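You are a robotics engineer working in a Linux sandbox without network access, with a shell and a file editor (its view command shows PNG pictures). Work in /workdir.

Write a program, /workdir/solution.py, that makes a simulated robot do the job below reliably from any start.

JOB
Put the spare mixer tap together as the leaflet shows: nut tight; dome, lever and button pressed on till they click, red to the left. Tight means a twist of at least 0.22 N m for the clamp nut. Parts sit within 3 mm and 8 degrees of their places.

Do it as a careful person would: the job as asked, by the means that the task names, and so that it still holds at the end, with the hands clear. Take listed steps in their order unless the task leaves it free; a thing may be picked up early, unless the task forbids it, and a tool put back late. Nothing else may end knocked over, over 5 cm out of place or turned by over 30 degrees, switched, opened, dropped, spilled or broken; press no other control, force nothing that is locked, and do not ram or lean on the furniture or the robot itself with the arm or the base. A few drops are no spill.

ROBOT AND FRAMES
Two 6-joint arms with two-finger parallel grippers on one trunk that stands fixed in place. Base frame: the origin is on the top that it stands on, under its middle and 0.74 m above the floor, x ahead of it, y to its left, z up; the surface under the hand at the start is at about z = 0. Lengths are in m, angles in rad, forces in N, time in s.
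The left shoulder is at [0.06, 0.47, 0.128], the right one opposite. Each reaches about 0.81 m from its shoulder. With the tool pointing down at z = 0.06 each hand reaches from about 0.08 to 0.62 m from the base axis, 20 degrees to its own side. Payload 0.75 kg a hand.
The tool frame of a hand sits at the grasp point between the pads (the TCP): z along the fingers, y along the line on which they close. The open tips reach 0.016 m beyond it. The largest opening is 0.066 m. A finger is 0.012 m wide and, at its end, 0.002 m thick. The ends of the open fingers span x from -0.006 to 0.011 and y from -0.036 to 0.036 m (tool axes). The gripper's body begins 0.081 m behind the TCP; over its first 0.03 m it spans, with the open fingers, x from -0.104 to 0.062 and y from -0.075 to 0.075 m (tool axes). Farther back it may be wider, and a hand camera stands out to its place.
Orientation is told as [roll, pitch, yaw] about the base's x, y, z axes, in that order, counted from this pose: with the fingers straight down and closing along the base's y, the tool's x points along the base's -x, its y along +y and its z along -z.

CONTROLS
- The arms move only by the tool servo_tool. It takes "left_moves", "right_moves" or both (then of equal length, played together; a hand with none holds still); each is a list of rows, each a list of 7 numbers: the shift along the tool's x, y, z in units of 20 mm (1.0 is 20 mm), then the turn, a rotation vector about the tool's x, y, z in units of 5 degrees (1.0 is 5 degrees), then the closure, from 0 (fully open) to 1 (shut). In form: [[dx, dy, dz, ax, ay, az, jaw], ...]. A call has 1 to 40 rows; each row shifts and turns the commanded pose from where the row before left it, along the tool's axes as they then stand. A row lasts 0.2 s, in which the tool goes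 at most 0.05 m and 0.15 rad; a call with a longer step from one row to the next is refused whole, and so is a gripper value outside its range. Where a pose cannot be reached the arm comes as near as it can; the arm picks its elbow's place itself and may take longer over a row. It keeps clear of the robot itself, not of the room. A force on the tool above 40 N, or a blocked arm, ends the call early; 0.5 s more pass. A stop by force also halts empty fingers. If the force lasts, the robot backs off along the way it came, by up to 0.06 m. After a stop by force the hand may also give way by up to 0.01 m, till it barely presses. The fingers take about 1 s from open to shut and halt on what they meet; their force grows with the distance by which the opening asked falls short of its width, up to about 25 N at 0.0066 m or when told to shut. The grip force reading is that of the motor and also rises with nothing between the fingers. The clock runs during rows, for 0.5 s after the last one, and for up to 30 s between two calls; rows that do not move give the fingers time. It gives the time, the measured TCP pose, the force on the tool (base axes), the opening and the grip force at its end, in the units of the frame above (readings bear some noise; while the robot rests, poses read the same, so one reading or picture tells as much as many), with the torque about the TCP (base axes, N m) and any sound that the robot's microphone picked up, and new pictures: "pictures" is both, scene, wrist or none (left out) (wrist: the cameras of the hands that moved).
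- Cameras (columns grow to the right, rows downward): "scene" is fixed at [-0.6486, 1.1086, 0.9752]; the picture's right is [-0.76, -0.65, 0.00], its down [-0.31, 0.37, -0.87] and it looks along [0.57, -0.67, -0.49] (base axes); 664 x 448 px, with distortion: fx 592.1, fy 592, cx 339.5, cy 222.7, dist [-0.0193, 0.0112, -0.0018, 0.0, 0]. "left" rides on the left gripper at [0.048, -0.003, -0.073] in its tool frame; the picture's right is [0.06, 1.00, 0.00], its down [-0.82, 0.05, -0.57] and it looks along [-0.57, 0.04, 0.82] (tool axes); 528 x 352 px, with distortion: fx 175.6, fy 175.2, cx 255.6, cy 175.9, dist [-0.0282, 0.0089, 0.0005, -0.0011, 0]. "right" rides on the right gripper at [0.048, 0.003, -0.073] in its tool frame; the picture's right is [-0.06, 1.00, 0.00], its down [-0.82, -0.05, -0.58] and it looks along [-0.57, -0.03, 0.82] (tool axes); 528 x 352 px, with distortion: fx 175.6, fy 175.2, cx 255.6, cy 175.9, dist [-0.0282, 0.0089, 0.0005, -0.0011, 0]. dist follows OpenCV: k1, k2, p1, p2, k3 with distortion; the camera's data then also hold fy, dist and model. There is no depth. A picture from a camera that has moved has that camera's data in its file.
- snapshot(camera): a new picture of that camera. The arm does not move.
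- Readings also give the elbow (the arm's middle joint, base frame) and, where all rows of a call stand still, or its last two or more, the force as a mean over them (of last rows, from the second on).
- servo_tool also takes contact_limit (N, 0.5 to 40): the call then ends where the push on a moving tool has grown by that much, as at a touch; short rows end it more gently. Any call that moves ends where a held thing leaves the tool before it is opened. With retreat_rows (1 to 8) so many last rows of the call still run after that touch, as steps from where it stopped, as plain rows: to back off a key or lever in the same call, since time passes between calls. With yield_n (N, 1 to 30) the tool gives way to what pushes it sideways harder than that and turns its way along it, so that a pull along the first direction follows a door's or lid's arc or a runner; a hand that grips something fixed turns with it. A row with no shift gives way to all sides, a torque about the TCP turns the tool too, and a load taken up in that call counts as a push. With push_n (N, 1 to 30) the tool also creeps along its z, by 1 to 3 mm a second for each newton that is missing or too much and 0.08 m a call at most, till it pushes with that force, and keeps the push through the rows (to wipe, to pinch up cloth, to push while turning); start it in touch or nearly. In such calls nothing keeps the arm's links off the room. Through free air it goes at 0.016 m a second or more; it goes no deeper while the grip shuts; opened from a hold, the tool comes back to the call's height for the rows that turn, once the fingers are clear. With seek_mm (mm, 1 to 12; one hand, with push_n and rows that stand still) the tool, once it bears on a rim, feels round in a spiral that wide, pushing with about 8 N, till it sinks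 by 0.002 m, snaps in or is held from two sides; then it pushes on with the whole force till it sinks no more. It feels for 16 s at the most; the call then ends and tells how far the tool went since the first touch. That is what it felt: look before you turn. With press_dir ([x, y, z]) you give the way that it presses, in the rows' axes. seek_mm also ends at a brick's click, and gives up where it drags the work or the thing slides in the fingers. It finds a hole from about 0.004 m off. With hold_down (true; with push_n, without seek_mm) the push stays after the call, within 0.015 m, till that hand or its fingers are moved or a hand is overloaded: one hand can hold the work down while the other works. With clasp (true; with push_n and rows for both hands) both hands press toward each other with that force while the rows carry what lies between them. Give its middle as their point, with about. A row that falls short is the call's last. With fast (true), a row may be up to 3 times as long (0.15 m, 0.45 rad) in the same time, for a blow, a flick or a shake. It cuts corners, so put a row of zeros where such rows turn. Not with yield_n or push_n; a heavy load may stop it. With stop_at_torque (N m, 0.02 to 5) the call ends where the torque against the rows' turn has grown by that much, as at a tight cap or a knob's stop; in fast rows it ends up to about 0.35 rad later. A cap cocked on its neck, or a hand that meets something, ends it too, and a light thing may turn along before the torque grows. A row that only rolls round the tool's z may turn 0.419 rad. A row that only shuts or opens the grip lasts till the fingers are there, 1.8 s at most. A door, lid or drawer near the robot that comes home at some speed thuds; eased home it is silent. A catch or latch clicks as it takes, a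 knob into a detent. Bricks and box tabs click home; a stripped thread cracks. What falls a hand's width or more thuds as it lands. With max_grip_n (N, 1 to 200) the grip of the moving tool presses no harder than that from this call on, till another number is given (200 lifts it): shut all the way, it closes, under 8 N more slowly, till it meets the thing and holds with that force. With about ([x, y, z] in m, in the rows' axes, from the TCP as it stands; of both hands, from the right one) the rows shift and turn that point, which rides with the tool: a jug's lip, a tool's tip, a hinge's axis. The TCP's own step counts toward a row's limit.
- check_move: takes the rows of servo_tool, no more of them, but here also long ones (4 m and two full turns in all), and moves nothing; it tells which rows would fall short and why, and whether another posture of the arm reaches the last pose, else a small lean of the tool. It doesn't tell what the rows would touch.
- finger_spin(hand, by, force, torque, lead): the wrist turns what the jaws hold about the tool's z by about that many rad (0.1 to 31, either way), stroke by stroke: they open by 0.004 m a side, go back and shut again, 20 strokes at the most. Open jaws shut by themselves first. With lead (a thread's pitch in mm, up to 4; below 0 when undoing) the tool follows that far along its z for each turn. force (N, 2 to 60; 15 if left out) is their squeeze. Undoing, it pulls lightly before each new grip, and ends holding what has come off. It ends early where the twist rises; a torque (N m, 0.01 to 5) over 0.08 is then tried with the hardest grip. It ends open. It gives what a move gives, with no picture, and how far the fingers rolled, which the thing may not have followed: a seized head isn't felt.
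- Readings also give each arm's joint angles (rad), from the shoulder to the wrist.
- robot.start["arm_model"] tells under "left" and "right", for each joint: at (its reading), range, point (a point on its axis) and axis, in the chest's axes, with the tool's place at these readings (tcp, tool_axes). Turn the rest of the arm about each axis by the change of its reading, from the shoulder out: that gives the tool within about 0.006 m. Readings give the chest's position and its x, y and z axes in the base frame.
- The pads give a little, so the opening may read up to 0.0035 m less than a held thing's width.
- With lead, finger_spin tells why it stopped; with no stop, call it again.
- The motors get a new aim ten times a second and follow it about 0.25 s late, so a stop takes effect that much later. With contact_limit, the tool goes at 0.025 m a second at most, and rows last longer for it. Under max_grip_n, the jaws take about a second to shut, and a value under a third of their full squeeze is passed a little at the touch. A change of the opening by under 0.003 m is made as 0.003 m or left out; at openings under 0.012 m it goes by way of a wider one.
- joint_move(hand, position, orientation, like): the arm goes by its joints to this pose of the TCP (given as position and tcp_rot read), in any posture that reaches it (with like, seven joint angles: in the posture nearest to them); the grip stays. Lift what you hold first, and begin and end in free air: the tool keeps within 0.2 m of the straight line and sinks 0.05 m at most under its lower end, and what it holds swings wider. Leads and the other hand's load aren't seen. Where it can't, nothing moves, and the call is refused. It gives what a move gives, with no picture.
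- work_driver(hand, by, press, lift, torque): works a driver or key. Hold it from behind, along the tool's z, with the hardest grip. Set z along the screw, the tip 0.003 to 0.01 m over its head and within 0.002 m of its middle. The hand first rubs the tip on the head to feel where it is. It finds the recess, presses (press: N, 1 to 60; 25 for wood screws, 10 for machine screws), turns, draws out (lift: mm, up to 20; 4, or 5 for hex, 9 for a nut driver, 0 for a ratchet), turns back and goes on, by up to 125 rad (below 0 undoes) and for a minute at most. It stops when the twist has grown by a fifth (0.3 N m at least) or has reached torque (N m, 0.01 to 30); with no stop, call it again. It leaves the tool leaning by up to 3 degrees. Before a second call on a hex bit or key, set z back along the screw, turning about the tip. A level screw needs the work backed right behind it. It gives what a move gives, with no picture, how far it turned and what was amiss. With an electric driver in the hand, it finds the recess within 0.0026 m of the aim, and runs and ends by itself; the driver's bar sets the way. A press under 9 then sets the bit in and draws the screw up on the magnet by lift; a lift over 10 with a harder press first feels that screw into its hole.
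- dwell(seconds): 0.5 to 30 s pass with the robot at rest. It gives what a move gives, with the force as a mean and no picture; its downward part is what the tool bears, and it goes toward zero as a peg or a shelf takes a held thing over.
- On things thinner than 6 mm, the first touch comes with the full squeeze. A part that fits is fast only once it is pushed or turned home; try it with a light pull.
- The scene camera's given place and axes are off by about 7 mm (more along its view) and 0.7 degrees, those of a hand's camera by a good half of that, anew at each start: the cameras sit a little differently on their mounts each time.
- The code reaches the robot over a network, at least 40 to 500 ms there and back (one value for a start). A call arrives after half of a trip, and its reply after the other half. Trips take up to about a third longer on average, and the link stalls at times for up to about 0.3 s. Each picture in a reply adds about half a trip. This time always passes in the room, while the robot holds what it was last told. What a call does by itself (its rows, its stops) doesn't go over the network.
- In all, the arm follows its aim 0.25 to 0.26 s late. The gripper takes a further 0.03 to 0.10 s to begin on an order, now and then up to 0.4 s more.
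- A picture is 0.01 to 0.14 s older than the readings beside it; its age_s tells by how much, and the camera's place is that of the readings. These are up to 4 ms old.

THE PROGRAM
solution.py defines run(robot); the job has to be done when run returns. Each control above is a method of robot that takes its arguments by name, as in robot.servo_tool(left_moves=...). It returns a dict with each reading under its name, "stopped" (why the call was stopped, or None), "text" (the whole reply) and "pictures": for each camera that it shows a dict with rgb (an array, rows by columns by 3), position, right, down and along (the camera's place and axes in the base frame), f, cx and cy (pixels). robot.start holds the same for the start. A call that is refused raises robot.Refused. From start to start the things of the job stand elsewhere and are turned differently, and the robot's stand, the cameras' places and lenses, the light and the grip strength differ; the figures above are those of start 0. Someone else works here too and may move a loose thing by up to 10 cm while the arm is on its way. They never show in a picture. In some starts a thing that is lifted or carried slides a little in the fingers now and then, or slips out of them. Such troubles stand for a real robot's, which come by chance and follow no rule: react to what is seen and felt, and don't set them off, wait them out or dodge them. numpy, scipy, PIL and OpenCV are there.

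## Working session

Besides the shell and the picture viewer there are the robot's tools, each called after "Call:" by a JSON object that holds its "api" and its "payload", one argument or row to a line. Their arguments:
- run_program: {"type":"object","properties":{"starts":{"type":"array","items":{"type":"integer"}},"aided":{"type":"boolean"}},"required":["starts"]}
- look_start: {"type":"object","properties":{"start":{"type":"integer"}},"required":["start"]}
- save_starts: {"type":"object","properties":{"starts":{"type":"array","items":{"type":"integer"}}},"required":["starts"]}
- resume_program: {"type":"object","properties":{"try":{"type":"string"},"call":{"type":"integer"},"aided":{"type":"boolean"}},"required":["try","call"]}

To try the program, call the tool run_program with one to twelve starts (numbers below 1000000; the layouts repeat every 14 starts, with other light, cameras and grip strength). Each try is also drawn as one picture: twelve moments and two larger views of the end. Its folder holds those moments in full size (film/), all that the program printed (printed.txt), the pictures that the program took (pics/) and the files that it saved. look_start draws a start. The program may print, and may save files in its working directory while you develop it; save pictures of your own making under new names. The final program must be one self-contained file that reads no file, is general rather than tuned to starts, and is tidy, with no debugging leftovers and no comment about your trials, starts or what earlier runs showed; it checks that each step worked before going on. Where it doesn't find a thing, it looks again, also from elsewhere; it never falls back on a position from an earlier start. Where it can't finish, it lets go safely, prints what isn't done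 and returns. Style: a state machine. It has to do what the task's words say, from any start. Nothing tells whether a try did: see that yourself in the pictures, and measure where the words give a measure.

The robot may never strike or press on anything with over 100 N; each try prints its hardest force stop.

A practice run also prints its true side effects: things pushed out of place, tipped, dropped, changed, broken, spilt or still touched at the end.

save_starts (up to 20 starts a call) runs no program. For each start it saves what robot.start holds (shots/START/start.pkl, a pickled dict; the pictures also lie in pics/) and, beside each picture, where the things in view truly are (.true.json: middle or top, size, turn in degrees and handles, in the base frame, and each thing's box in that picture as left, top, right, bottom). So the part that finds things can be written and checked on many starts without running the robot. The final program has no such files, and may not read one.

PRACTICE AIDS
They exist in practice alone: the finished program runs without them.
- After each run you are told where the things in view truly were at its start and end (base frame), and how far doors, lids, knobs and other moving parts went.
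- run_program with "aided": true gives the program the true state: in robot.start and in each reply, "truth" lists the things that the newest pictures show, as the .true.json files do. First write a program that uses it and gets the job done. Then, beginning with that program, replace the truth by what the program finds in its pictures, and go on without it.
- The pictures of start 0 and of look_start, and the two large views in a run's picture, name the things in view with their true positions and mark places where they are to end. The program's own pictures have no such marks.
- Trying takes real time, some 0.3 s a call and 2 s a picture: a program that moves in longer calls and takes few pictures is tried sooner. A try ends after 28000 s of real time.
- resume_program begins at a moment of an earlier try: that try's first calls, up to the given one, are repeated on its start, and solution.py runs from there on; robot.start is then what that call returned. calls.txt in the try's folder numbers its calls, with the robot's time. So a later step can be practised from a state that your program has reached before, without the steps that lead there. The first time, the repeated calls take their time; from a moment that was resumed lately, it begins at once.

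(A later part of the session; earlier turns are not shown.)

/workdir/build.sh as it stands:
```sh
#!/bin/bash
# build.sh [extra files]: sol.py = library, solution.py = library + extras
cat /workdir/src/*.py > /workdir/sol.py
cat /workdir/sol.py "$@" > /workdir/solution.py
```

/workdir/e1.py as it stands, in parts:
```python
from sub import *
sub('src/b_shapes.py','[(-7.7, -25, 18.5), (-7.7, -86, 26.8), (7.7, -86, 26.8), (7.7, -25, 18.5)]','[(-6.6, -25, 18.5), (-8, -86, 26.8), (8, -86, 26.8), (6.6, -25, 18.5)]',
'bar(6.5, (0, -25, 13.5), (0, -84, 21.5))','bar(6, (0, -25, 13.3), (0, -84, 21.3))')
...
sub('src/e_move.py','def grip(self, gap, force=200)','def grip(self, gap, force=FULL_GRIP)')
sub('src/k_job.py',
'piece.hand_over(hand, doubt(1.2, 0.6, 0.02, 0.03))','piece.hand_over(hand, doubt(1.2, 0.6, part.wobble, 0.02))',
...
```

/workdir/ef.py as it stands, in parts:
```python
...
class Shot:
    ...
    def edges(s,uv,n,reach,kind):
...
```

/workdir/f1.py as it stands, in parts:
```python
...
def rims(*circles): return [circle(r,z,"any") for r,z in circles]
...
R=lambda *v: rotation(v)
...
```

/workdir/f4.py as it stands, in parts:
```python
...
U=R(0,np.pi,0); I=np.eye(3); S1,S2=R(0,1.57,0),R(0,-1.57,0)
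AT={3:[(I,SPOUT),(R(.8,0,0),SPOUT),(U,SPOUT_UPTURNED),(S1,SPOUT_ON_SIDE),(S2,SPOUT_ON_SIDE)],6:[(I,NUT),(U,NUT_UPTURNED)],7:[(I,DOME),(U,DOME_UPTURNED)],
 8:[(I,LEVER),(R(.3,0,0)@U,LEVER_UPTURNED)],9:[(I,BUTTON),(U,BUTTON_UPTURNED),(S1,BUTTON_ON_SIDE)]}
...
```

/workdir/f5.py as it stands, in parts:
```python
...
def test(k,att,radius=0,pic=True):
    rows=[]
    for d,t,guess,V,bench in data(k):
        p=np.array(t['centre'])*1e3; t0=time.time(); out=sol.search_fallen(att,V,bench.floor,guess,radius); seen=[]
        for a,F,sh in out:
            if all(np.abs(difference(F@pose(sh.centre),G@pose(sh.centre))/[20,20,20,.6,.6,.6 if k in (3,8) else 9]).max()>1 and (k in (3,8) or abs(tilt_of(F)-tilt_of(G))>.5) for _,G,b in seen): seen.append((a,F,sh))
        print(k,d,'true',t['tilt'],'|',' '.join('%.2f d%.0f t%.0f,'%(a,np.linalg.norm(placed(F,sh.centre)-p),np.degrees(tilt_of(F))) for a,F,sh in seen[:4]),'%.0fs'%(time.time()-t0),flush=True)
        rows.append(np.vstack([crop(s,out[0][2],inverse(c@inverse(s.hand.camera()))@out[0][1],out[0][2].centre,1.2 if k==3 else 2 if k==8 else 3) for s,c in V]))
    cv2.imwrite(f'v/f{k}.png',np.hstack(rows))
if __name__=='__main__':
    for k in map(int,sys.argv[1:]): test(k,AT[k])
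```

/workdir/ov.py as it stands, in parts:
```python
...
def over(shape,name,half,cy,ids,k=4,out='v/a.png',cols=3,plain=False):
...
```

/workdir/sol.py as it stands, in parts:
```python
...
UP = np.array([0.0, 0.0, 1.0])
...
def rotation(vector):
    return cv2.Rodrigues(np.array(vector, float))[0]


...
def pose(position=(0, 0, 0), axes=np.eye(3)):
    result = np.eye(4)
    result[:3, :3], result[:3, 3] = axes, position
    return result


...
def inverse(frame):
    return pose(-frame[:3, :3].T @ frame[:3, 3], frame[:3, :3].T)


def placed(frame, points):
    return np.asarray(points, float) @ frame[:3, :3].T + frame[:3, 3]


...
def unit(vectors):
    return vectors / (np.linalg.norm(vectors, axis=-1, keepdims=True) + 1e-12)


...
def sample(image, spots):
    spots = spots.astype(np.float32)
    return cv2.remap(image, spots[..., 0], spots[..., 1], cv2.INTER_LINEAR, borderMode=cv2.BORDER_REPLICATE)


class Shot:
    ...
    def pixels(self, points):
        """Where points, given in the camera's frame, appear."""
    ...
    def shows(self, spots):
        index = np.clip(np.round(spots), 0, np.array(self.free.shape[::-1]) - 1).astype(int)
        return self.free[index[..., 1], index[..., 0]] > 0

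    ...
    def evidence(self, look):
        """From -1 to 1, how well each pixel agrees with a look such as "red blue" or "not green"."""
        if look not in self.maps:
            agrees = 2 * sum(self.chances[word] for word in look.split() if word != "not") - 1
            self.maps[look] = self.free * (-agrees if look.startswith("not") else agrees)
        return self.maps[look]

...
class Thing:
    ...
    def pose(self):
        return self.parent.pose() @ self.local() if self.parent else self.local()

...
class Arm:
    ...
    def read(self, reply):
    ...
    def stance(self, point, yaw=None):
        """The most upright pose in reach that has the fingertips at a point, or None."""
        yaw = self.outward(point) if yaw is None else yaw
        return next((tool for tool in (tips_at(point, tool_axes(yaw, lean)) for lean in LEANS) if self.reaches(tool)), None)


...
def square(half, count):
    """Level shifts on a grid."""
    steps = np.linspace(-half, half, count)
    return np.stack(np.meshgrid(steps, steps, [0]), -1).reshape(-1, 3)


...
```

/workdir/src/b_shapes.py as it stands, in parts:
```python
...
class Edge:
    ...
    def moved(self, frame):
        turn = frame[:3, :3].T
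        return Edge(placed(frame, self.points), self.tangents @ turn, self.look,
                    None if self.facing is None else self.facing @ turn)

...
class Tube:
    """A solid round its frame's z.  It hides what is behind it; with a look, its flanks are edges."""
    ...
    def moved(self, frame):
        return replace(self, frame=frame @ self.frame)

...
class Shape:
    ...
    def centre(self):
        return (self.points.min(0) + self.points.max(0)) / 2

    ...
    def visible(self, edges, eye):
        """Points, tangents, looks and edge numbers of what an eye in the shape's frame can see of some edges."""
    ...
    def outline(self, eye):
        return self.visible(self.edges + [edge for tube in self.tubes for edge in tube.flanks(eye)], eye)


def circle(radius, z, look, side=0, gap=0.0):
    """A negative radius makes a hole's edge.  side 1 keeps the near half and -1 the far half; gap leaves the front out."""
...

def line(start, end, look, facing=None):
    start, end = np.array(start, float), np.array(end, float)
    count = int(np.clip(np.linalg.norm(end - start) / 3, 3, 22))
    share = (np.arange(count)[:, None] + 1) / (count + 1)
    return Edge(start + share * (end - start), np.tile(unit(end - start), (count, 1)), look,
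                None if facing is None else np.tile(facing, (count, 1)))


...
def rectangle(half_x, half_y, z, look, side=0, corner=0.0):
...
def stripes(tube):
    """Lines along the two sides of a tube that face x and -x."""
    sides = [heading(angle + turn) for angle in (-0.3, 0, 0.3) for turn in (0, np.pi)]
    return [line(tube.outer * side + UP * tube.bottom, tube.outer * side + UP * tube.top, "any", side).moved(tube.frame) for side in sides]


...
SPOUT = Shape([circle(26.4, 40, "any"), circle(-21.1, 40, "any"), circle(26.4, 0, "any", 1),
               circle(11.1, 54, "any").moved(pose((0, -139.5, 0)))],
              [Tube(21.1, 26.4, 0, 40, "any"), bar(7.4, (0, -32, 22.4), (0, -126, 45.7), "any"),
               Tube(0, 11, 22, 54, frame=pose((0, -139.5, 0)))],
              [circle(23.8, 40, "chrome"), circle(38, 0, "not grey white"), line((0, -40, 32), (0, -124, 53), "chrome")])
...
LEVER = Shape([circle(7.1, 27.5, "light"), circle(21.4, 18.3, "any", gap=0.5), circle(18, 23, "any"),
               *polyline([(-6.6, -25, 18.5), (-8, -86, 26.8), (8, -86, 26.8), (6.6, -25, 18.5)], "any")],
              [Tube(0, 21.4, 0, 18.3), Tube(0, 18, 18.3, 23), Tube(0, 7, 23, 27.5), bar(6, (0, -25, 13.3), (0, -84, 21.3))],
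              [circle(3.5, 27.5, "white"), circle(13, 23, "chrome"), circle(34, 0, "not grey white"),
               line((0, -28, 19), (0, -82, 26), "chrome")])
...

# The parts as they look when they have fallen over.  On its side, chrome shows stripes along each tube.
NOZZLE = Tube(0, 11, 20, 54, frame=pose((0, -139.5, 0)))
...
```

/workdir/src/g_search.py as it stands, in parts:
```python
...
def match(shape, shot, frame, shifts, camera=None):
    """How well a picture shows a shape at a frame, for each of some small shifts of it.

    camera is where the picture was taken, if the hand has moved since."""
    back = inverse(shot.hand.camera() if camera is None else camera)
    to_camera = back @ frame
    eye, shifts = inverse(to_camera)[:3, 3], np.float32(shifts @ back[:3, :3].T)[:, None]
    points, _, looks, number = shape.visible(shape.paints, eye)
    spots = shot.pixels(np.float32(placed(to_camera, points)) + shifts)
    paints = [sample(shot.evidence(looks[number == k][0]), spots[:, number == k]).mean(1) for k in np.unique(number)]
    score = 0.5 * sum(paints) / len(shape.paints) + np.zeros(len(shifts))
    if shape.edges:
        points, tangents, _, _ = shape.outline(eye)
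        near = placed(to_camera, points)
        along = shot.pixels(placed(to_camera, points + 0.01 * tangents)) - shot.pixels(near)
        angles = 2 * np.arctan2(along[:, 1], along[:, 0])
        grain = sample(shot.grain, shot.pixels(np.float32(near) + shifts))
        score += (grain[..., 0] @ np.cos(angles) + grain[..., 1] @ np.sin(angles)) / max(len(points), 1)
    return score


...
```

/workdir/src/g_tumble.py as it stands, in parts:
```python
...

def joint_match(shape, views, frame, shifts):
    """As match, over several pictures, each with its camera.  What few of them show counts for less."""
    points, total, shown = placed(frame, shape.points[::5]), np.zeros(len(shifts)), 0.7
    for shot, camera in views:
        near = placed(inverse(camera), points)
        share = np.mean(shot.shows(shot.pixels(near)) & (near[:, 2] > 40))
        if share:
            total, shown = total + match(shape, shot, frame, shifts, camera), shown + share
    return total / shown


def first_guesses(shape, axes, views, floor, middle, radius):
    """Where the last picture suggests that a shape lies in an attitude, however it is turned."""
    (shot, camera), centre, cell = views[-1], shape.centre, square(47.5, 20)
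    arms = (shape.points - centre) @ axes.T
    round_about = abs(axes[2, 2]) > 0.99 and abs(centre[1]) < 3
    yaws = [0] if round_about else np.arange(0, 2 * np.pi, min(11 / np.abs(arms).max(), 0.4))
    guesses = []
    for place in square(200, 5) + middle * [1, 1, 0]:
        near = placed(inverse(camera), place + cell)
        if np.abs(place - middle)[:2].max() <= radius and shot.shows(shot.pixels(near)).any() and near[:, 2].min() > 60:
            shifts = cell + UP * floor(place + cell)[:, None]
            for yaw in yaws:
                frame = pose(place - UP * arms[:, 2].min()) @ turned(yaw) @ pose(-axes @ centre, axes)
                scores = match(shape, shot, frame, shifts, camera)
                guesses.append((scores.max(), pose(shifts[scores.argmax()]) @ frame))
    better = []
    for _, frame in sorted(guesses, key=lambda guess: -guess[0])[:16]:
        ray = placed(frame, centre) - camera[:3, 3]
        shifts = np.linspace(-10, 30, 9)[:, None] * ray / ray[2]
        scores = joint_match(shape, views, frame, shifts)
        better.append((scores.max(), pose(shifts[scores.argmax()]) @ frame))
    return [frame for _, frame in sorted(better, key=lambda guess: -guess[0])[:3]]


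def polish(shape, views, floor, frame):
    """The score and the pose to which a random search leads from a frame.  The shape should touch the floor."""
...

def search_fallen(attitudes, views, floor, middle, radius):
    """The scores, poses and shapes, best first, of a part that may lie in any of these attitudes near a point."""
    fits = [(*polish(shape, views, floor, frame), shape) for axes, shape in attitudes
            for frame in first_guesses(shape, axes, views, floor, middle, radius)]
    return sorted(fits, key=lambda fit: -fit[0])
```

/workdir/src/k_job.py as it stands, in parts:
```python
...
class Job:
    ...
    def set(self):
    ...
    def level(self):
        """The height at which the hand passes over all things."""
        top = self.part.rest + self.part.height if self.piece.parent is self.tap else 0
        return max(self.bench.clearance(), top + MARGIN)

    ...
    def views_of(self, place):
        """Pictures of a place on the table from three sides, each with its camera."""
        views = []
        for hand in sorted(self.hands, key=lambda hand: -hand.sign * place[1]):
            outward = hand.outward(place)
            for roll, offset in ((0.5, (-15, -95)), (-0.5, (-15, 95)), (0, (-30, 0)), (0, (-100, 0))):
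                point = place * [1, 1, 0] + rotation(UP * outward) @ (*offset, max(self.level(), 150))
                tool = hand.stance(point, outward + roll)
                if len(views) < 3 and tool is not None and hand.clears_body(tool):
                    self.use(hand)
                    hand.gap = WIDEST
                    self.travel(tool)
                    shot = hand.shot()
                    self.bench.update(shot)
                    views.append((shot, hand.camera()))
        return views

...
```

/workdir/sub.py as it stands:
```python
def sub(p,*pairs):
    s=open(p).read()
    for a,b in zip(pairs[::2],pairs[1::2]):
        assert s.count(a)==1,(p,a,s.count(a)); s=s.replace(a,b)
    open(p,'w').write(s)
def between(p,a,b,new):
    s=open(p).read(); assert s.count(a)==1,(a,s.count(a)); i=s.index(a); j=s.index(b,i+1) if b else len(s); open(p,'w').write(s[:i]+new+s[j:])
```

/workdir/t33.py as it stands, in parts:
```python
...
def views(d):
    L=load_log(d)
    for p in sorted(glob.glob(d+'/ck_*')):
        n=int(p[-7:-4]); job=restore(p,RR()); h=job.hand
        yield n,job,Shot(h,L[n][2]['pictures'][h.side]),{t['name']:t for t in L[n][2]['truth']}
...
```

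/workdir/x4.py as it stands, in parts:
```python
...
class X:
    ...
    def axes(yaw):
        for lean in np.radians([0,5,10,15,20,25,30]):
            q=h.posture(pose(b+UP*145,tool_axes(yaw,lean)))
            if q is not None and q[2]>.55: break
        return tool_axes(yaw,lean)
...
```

View /workdir/v/a.png

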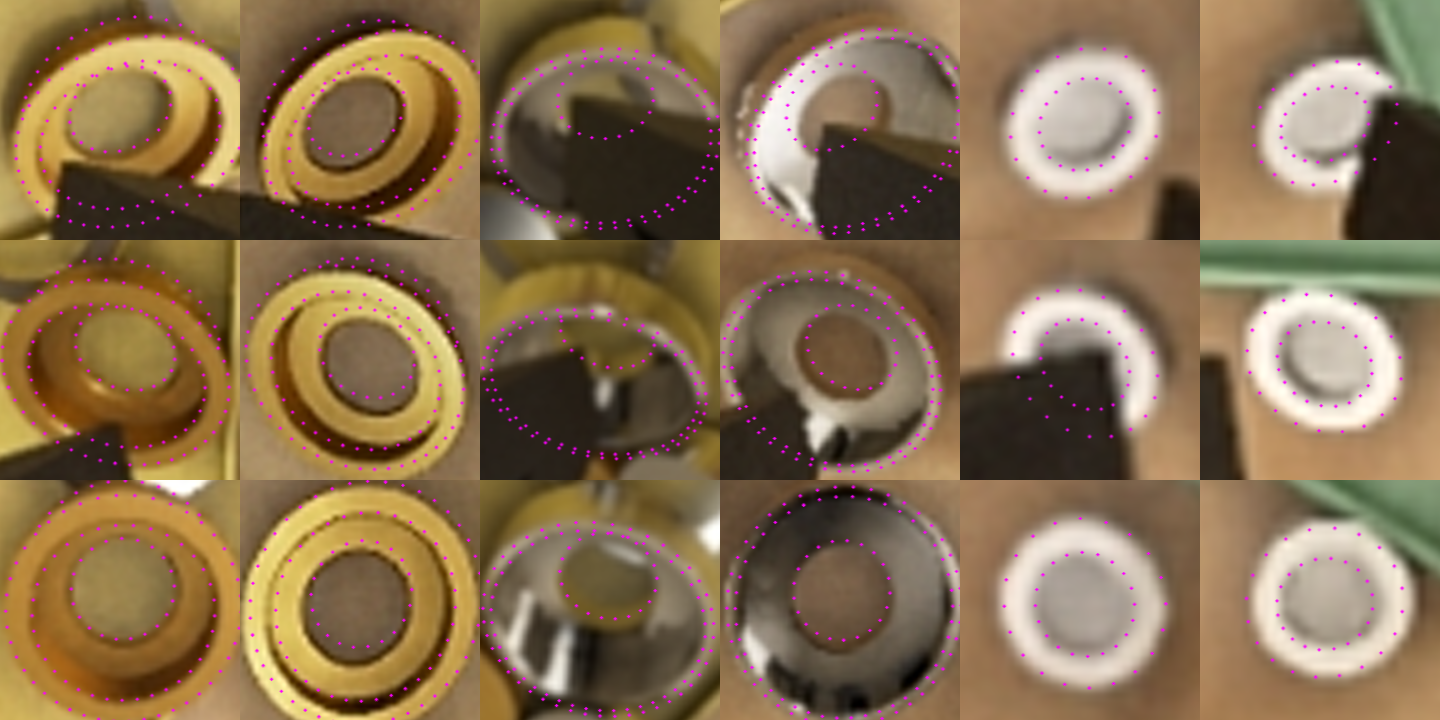

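```bash
cd /workdir && cp bak/src_068/g_search.py src/g_search.py && python3 - <<'E'
from sub import *
between('src/b_shapes.py','# The parts as they look when they have fallen over.',None,'''# The parts as they look from any side, for when they have fallen over.  Chrome shows stripes along its tubes.
NOZZLE = Tube(0, 11, 20, 54, frame=pose((0, -139.5, 0)))
WHOLE_SPOUT = Shape([*rims(26.4, 0, 40), *rims(-21.1, 0, 40), *(edge.moved(NOZZLE.frame) for edge in rims(11.1, 20, 54)),
                     *stripes(SPOUT.tubes[0]), *stripes(NOZZLE)], [*SPOUT.tubes[:2], NOZZLE],
                    [face(23.8, 40, "chrome", 1), face(23.8, 0, "chrome", -1),
                     *(line((x, -40, 24.4 + z), (x, -124, 45.2 + z), "chrome", (x, 0, z)) for x in (-5.5, 5.5) for z in (-5.5, 5.5))])
WHOLE_NUT = Shape([*rims(26.6, 0), *rims(-20.3, 0, 12.5), *rims(-12.4, 13, 16), *rims(24.1, 16)],
                  [Tube(12.5, 24, 13, 16), Tube(20.4, 24, 0, 16), Tube(20.4, 26.5, 0, 3)],
                  [face(18, 16, "brass glare yellow", 1), face(23.5, 0, "brass glare yellow", -1)])
WHOLE_DOME = Shape([*rims(28.1, 0, 14), *rims(-26.3, 0), *rims(-12.5, 22)], [Tube(26.4, 28, 0, 14), Tube(22, 27, 14, 17), Tube(12.7, 22, 18, 19.5)],
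                   [face(16, 21.5, "chrome", 1), face(23, 18.5, "chrome", 1), face(20, 13, "chrome", -1)])
WHOLE_LEVER = Shape([*rims(7.1, 27.5), *rims(21.4, 0), *rectangle(4.6, 4.6, 0, "any"), *LEVER.edges[1:]], LEVER.tubes[:3],
                    [face(3.5, 27.5, "white", 1), face(13, 23, "chrome", 1), face(14, 0, "chrome", -1), face(2, 0, "black", -1), LEVER.paints[-1]])
WHOLE_BUTTON = Shape([*rims(10.3, 11), *rims(11.9, 0, 9), *rims(-7.5, 0)], [Tube(0, 11.9, 0, 9, "any"), Tube(0, 10.3, 9, 11)],
                     [face(6, 11, "red blue", 1), face(9.6, 0, "white", -1), face(4, 0, "white grey", -1), circle(12, 4, "white grey", 1)])
''')
sub('src/b_shapes.py','''def line(start''','''def rims(radius, *heights):
    return [circle(radius, z, "any") for z in heights]


def face(radius, z, look, up):
    """Paint on a face that is seen from above (1) or from below (-1)."""
    edge = circle(radius, z, look)
    return replace(edge, facing=0 * edge.points + UP * up)


def line(start''')
sub('src/k_job.py','''            for roll, offset in ((0.5, (-15, -95)), (-0.5, (-15, 95)), (0, (-30, 0)), (0, (-100, 0))):
                point = place * [1, 1, 0] + rotation(UP * outward) @ (*offset, max(self.level(), 150))
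                tool = hand.stance(point, outward + roll)
''','''            for offset in ((0, -100), (0, 100), (-50, 0), (10, 0)):
                tool = hand.stance(place * [1, 1, 0] + rotation(UP * outward) @ (*offset, max(self.level(), 150)), outward)
''')
between('src/g_tumble.py','def joint_match','def first_guesses','''def evidence(shape, views, frame, shifts):
    """As match, but over several pictures, each with its camera, and the more of them it explains the better."""
    total = np.zeros(len(shifts))
    for shot, camera in views:
        to_camera = inverse(camera) @ frame
        eye, moves = inverse(to_camera)[:3, 3], np.float32(shifts @ camera[:3, :3])[:, None]
        points, tangents, _, _ = shape.outline(eye)
        near = placed(to_camera, points)
        along = shot.pixels(placed(to_camera, points + 0.01 * tangents)) - shot.pixels(near)
        weights = np.linalg.norm(np.cross(tangents, unit(eye - points)), axis=1) * shot.shows(shot.pixels(near)) * (near[:, 2] > 40)
        angles = 2 * np.arctan2(along[:, 1], along[:, 0])
        grain = sample(shot.grain, shot.pixels(np.float32(near) + moves))
        total += (grain[..., 0] @ (weights * np.cos(angles)) + grain[..., 1] @ (weights * np.sin(angles))
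                  - BASE * weights.sum()) / len(shape.points) * 2
        points, _, looks, number = shape.visible(shape.paints, eye)
        spots = shot.pixels(np.float32(placed(to_camera, points)) + moves)
        for paint in np.unique(number):
            total += PAINT * sample(shot.evidence(looks[number == paint][0]), spots[:, number == paint]).mean(1) / len(set(number))
    return total / len(views)


BASE,PAINT=.2,.3
''')
s=open('src/g_tumble.py').read()
s=s.replace('joint_match(','evidence(').replace('match(shape, shot, frame, shifts, camera)','evidence(shape, views[-1:], frame, shifts)').replace('def search_fallen(attitudes,','def search_fallen(shape, attitudes,').replace('''fits = [(*polish(shape, views, floor, frame), shape) for axes, shape in attitudes
            for frame''','''fits = [polish(shape, views, floor, frame) for axes in attitudes
            for frame''')
open('src/g_tumble.py','w').write(s)
sub('f4.py',"if __name__","""AT={k:[a for a,_ in v] for k,v in AT.items()} if 0 else {3:[I,R(.8,0,0),U,S1,S2],6:[I,U],7:[I,U],8:[I,R(.3,0,0)@U],9:[I,U,S1]}
W={3:WHOLE_SPOUT,6:WHOLE_NUT,7:WHOLE_DOME,8:WHOLE_LEVER,9:WHOLE_BUTTON}
if __name__""")
between('f4.py','AT={3:[(I','AT={k:','')
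sub('f5.py','out=sol.search_fallen(att,V,bench.floor,guess,radius); seen=[]','out=[(*o,W[k]) for o in sol.search_fallen(W[k],att,V,bench.floor,guess,radius)]; seen=[]')
E
./build.sh; export OMP_NUM_THREADS=1 OPENBLAS_NUM_THREADS=1; (python3 f5.py 3 > v/f3.txt &  python3 f5.py 9 6 7 8 > v/f9.txt; wait); cat v/f3.txt v/f9.txt
```

```text
3 070_start7/ true 90 | 0.43 d6 t90, 0.25 d37 t84, 0.21 d8 t91, 0.21 d3 t170, 11s
3 071_start10 true 177 | 0.30 d2 t177, 0.22 d3 t10, 0.15 d17 t109, 0.10 d33 t102, 12s
3 072_start8/ true 8 | 0.41 d7 t9, 0.29 d10 t171, 0.18 d26 t2, 0.16 d28 t174, 12s
3 073_start1/ true 26 | 0.56 d5 t28, 0.42 d4 t160, 0.19 d11 t105, 0.12 d4 t77, 11s
9 070_start7/ true 180 | 0.78 d4 t172, 0.65 d5 t19, 2s
9 071_start10 true 180 | 0.94 d2 t167, 0.72 d5 t16, 0.53 d49 t86, 2s
9 072_start8/ true 180 | 0.78 d5 t159, 0.59 d5 t23, 2s
9 073_start1/ true 90 | 0.59 d2 t93, 0.52 d6 t144, 0.30 d2 t19, 2s
6 070_start7/ true 4 | 0.62 d3 t6, 0.53 d4 t153, 1s
6 071_start10 true 0 | 0.64 d3 t12, 0.57 d9 t149, 1s
6 072_start8/ true 167 | 0.85 d4 t166, 0.65 d5 t10, 1s
6 073_start1/ true 180 | 1.10 d4 t176, 0.83 d5 t1, 1s
7 070_start7/ true 0 | 0.59 d6 t158, 0.52 d5 t4, 1s
7 071_start10 true 156 | 0.35 d41 t177, 0.32 d5 t9, 1s
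7 072_start8/ true 180 | 0.79 d3 t174, 0.48 d2 t6, 1s
7 073_start1/ true 61 | 0.17 d35 t160, 0.12 d26 t11, 1s
8 070_start7/ true 28 | 0.50 d5 t27, 0.27 d34 t23, 0.23 d6 t158, 3s
8 071_start10 true 157 | 0.27 d32 t14, 0.22 d58 t9, 0.22 d51 t162, 3s
8 072_start8/ true 0 | 0.66 d4 t1, 0.40 d11 t161, 0.32 d65 t8, 0.31 d40 t8, 3s
8 073_start1/ true 141 | 0.47 d6 t164, 0.34 d8 t13, 0.15 d48 t175, 0.10 d38 t1, 3s
```

```bash
cd /workdir && python3 - <<'E'
from sub import *
sub('src/b_shapes.py','*rims(28.1, 0, 14), *rims(-26.3, 0), ','*rims(27.5, 0), *rims(28.2, 14), ')
sub('src/g_tumble.py','square(47.5, 20)','square(48.3, 30)','''    round_about = abs(axes[2, 2]) > 0.99 and abs(centre[1]) < 3
    yaws = [0] if round_about else np.arange(0, 2 * np.pi, min(11 / np.abs(arms).max(), 0.4))
''','''    yaws = np.arange(0, 2 * np.pi, 9 / np.abs(arms).max())
''')
sub('f4.py','6:[I,U],7:[I,U],8:[I,R(.3,0,0)@U],9:[I,U,S1]','6:[R(.2,0,0),R(.2,0,0)@U],7:[R(.2,0,0),R(.2,0,0)@U],8:[I,R(.3,0,0)@U,R(-.3,0,0)@U],9:[I,U,S1]')
E
./build.sh; export OMP_NUM_THREADS=1 OPENBLAS_NUM_THREADS=1; (python3 f5.py 3 > v/f3.txt &  python3 f5.py 9 6 7 8 > v/f9.txt; wait); cat v/f3.txt v/f9.txt
```

```text
3 070_start7/ true 90 | 0.43 d7 t92, 0.25 d37 t84, 0.22 d7 t166, 0.21 d7 t95, 14s
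3 071_start10 true 177 | 0.30 d2 t178, 0.25 d5 t14, 0.14 d17 t105, 0.10 d33 t102, 15s
3 072_start8/ true 8 | 0.41 d7 t9, 0.29 d10 t172, 0.17 d25 t1, 0.15 d3 t90, 14s
3 073_start1/ true 26 | 0.54 d4 t26, 0.39 d5 t164, 0.19 d11 t105, 0.18 d53 t58, 14s
9 070_start7/ true 180 | 0.80 d4 t167, 0.65 d5 t24, 0.44 d69 t96, 3s
9 071_start10 true 180 | 0.94 d2 t167, 0.72 d5 t15, 3s
9 072_start8/ true 180 | 0.78 d5 t167, 0.60 d6 t18, 3s
9 073_start1/ true 90 | 0.60 d2 t92, 0.52 d6 t145, 0.32 d4 t34, 3s
6 070_start7/ true 4 | 0.68 d5 t19, 0.54 d3 t153, 3s
6 071_start10 true 0 | 0.64 d4 t13, 0.57 d9 t150, 3s
6 072_start8/ true 167 | 0.84 d4 t168, 0.65 d5 t9, 3s
6 073_start1/ true 180 | 1.10 d4 t176, 0.83 d5 t1, 3s
7 070_start7/ true 0 | 0.59 d5 t176, 0.52 d5 t2, 2s
7 071_start10 true 156 | 0.56 d2 t160, 0.28 d3 t14, 2s
7 072_start8/ true 180 | 0.72 d3 t174, 0.51 d4 t13, 2s
7 073_start1/ true 61 | 0.16 d13 t160, 0.14 d25 t31, 2s
8 070_start7/ true 28 | 0.50 d4 t28, 0.24 d6 t163, 0.10 d49 t162, 5s
8 071_start10 true 157 | 0.60 d6 t160, 0.33 d5 t17, 0.27 d31 t12, 0.23 d51 t159, 5s
8 072_start8/ true 0 | 0.68 d5 t6, 0.40 d11 t162, 0.34 d41 t5, 5s
8 073_start1/ true 141 | 0.60 d6 t146, 0.33 d8 t11, 0.14 d46 t174, 0.10 d38 t2, 5s
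```

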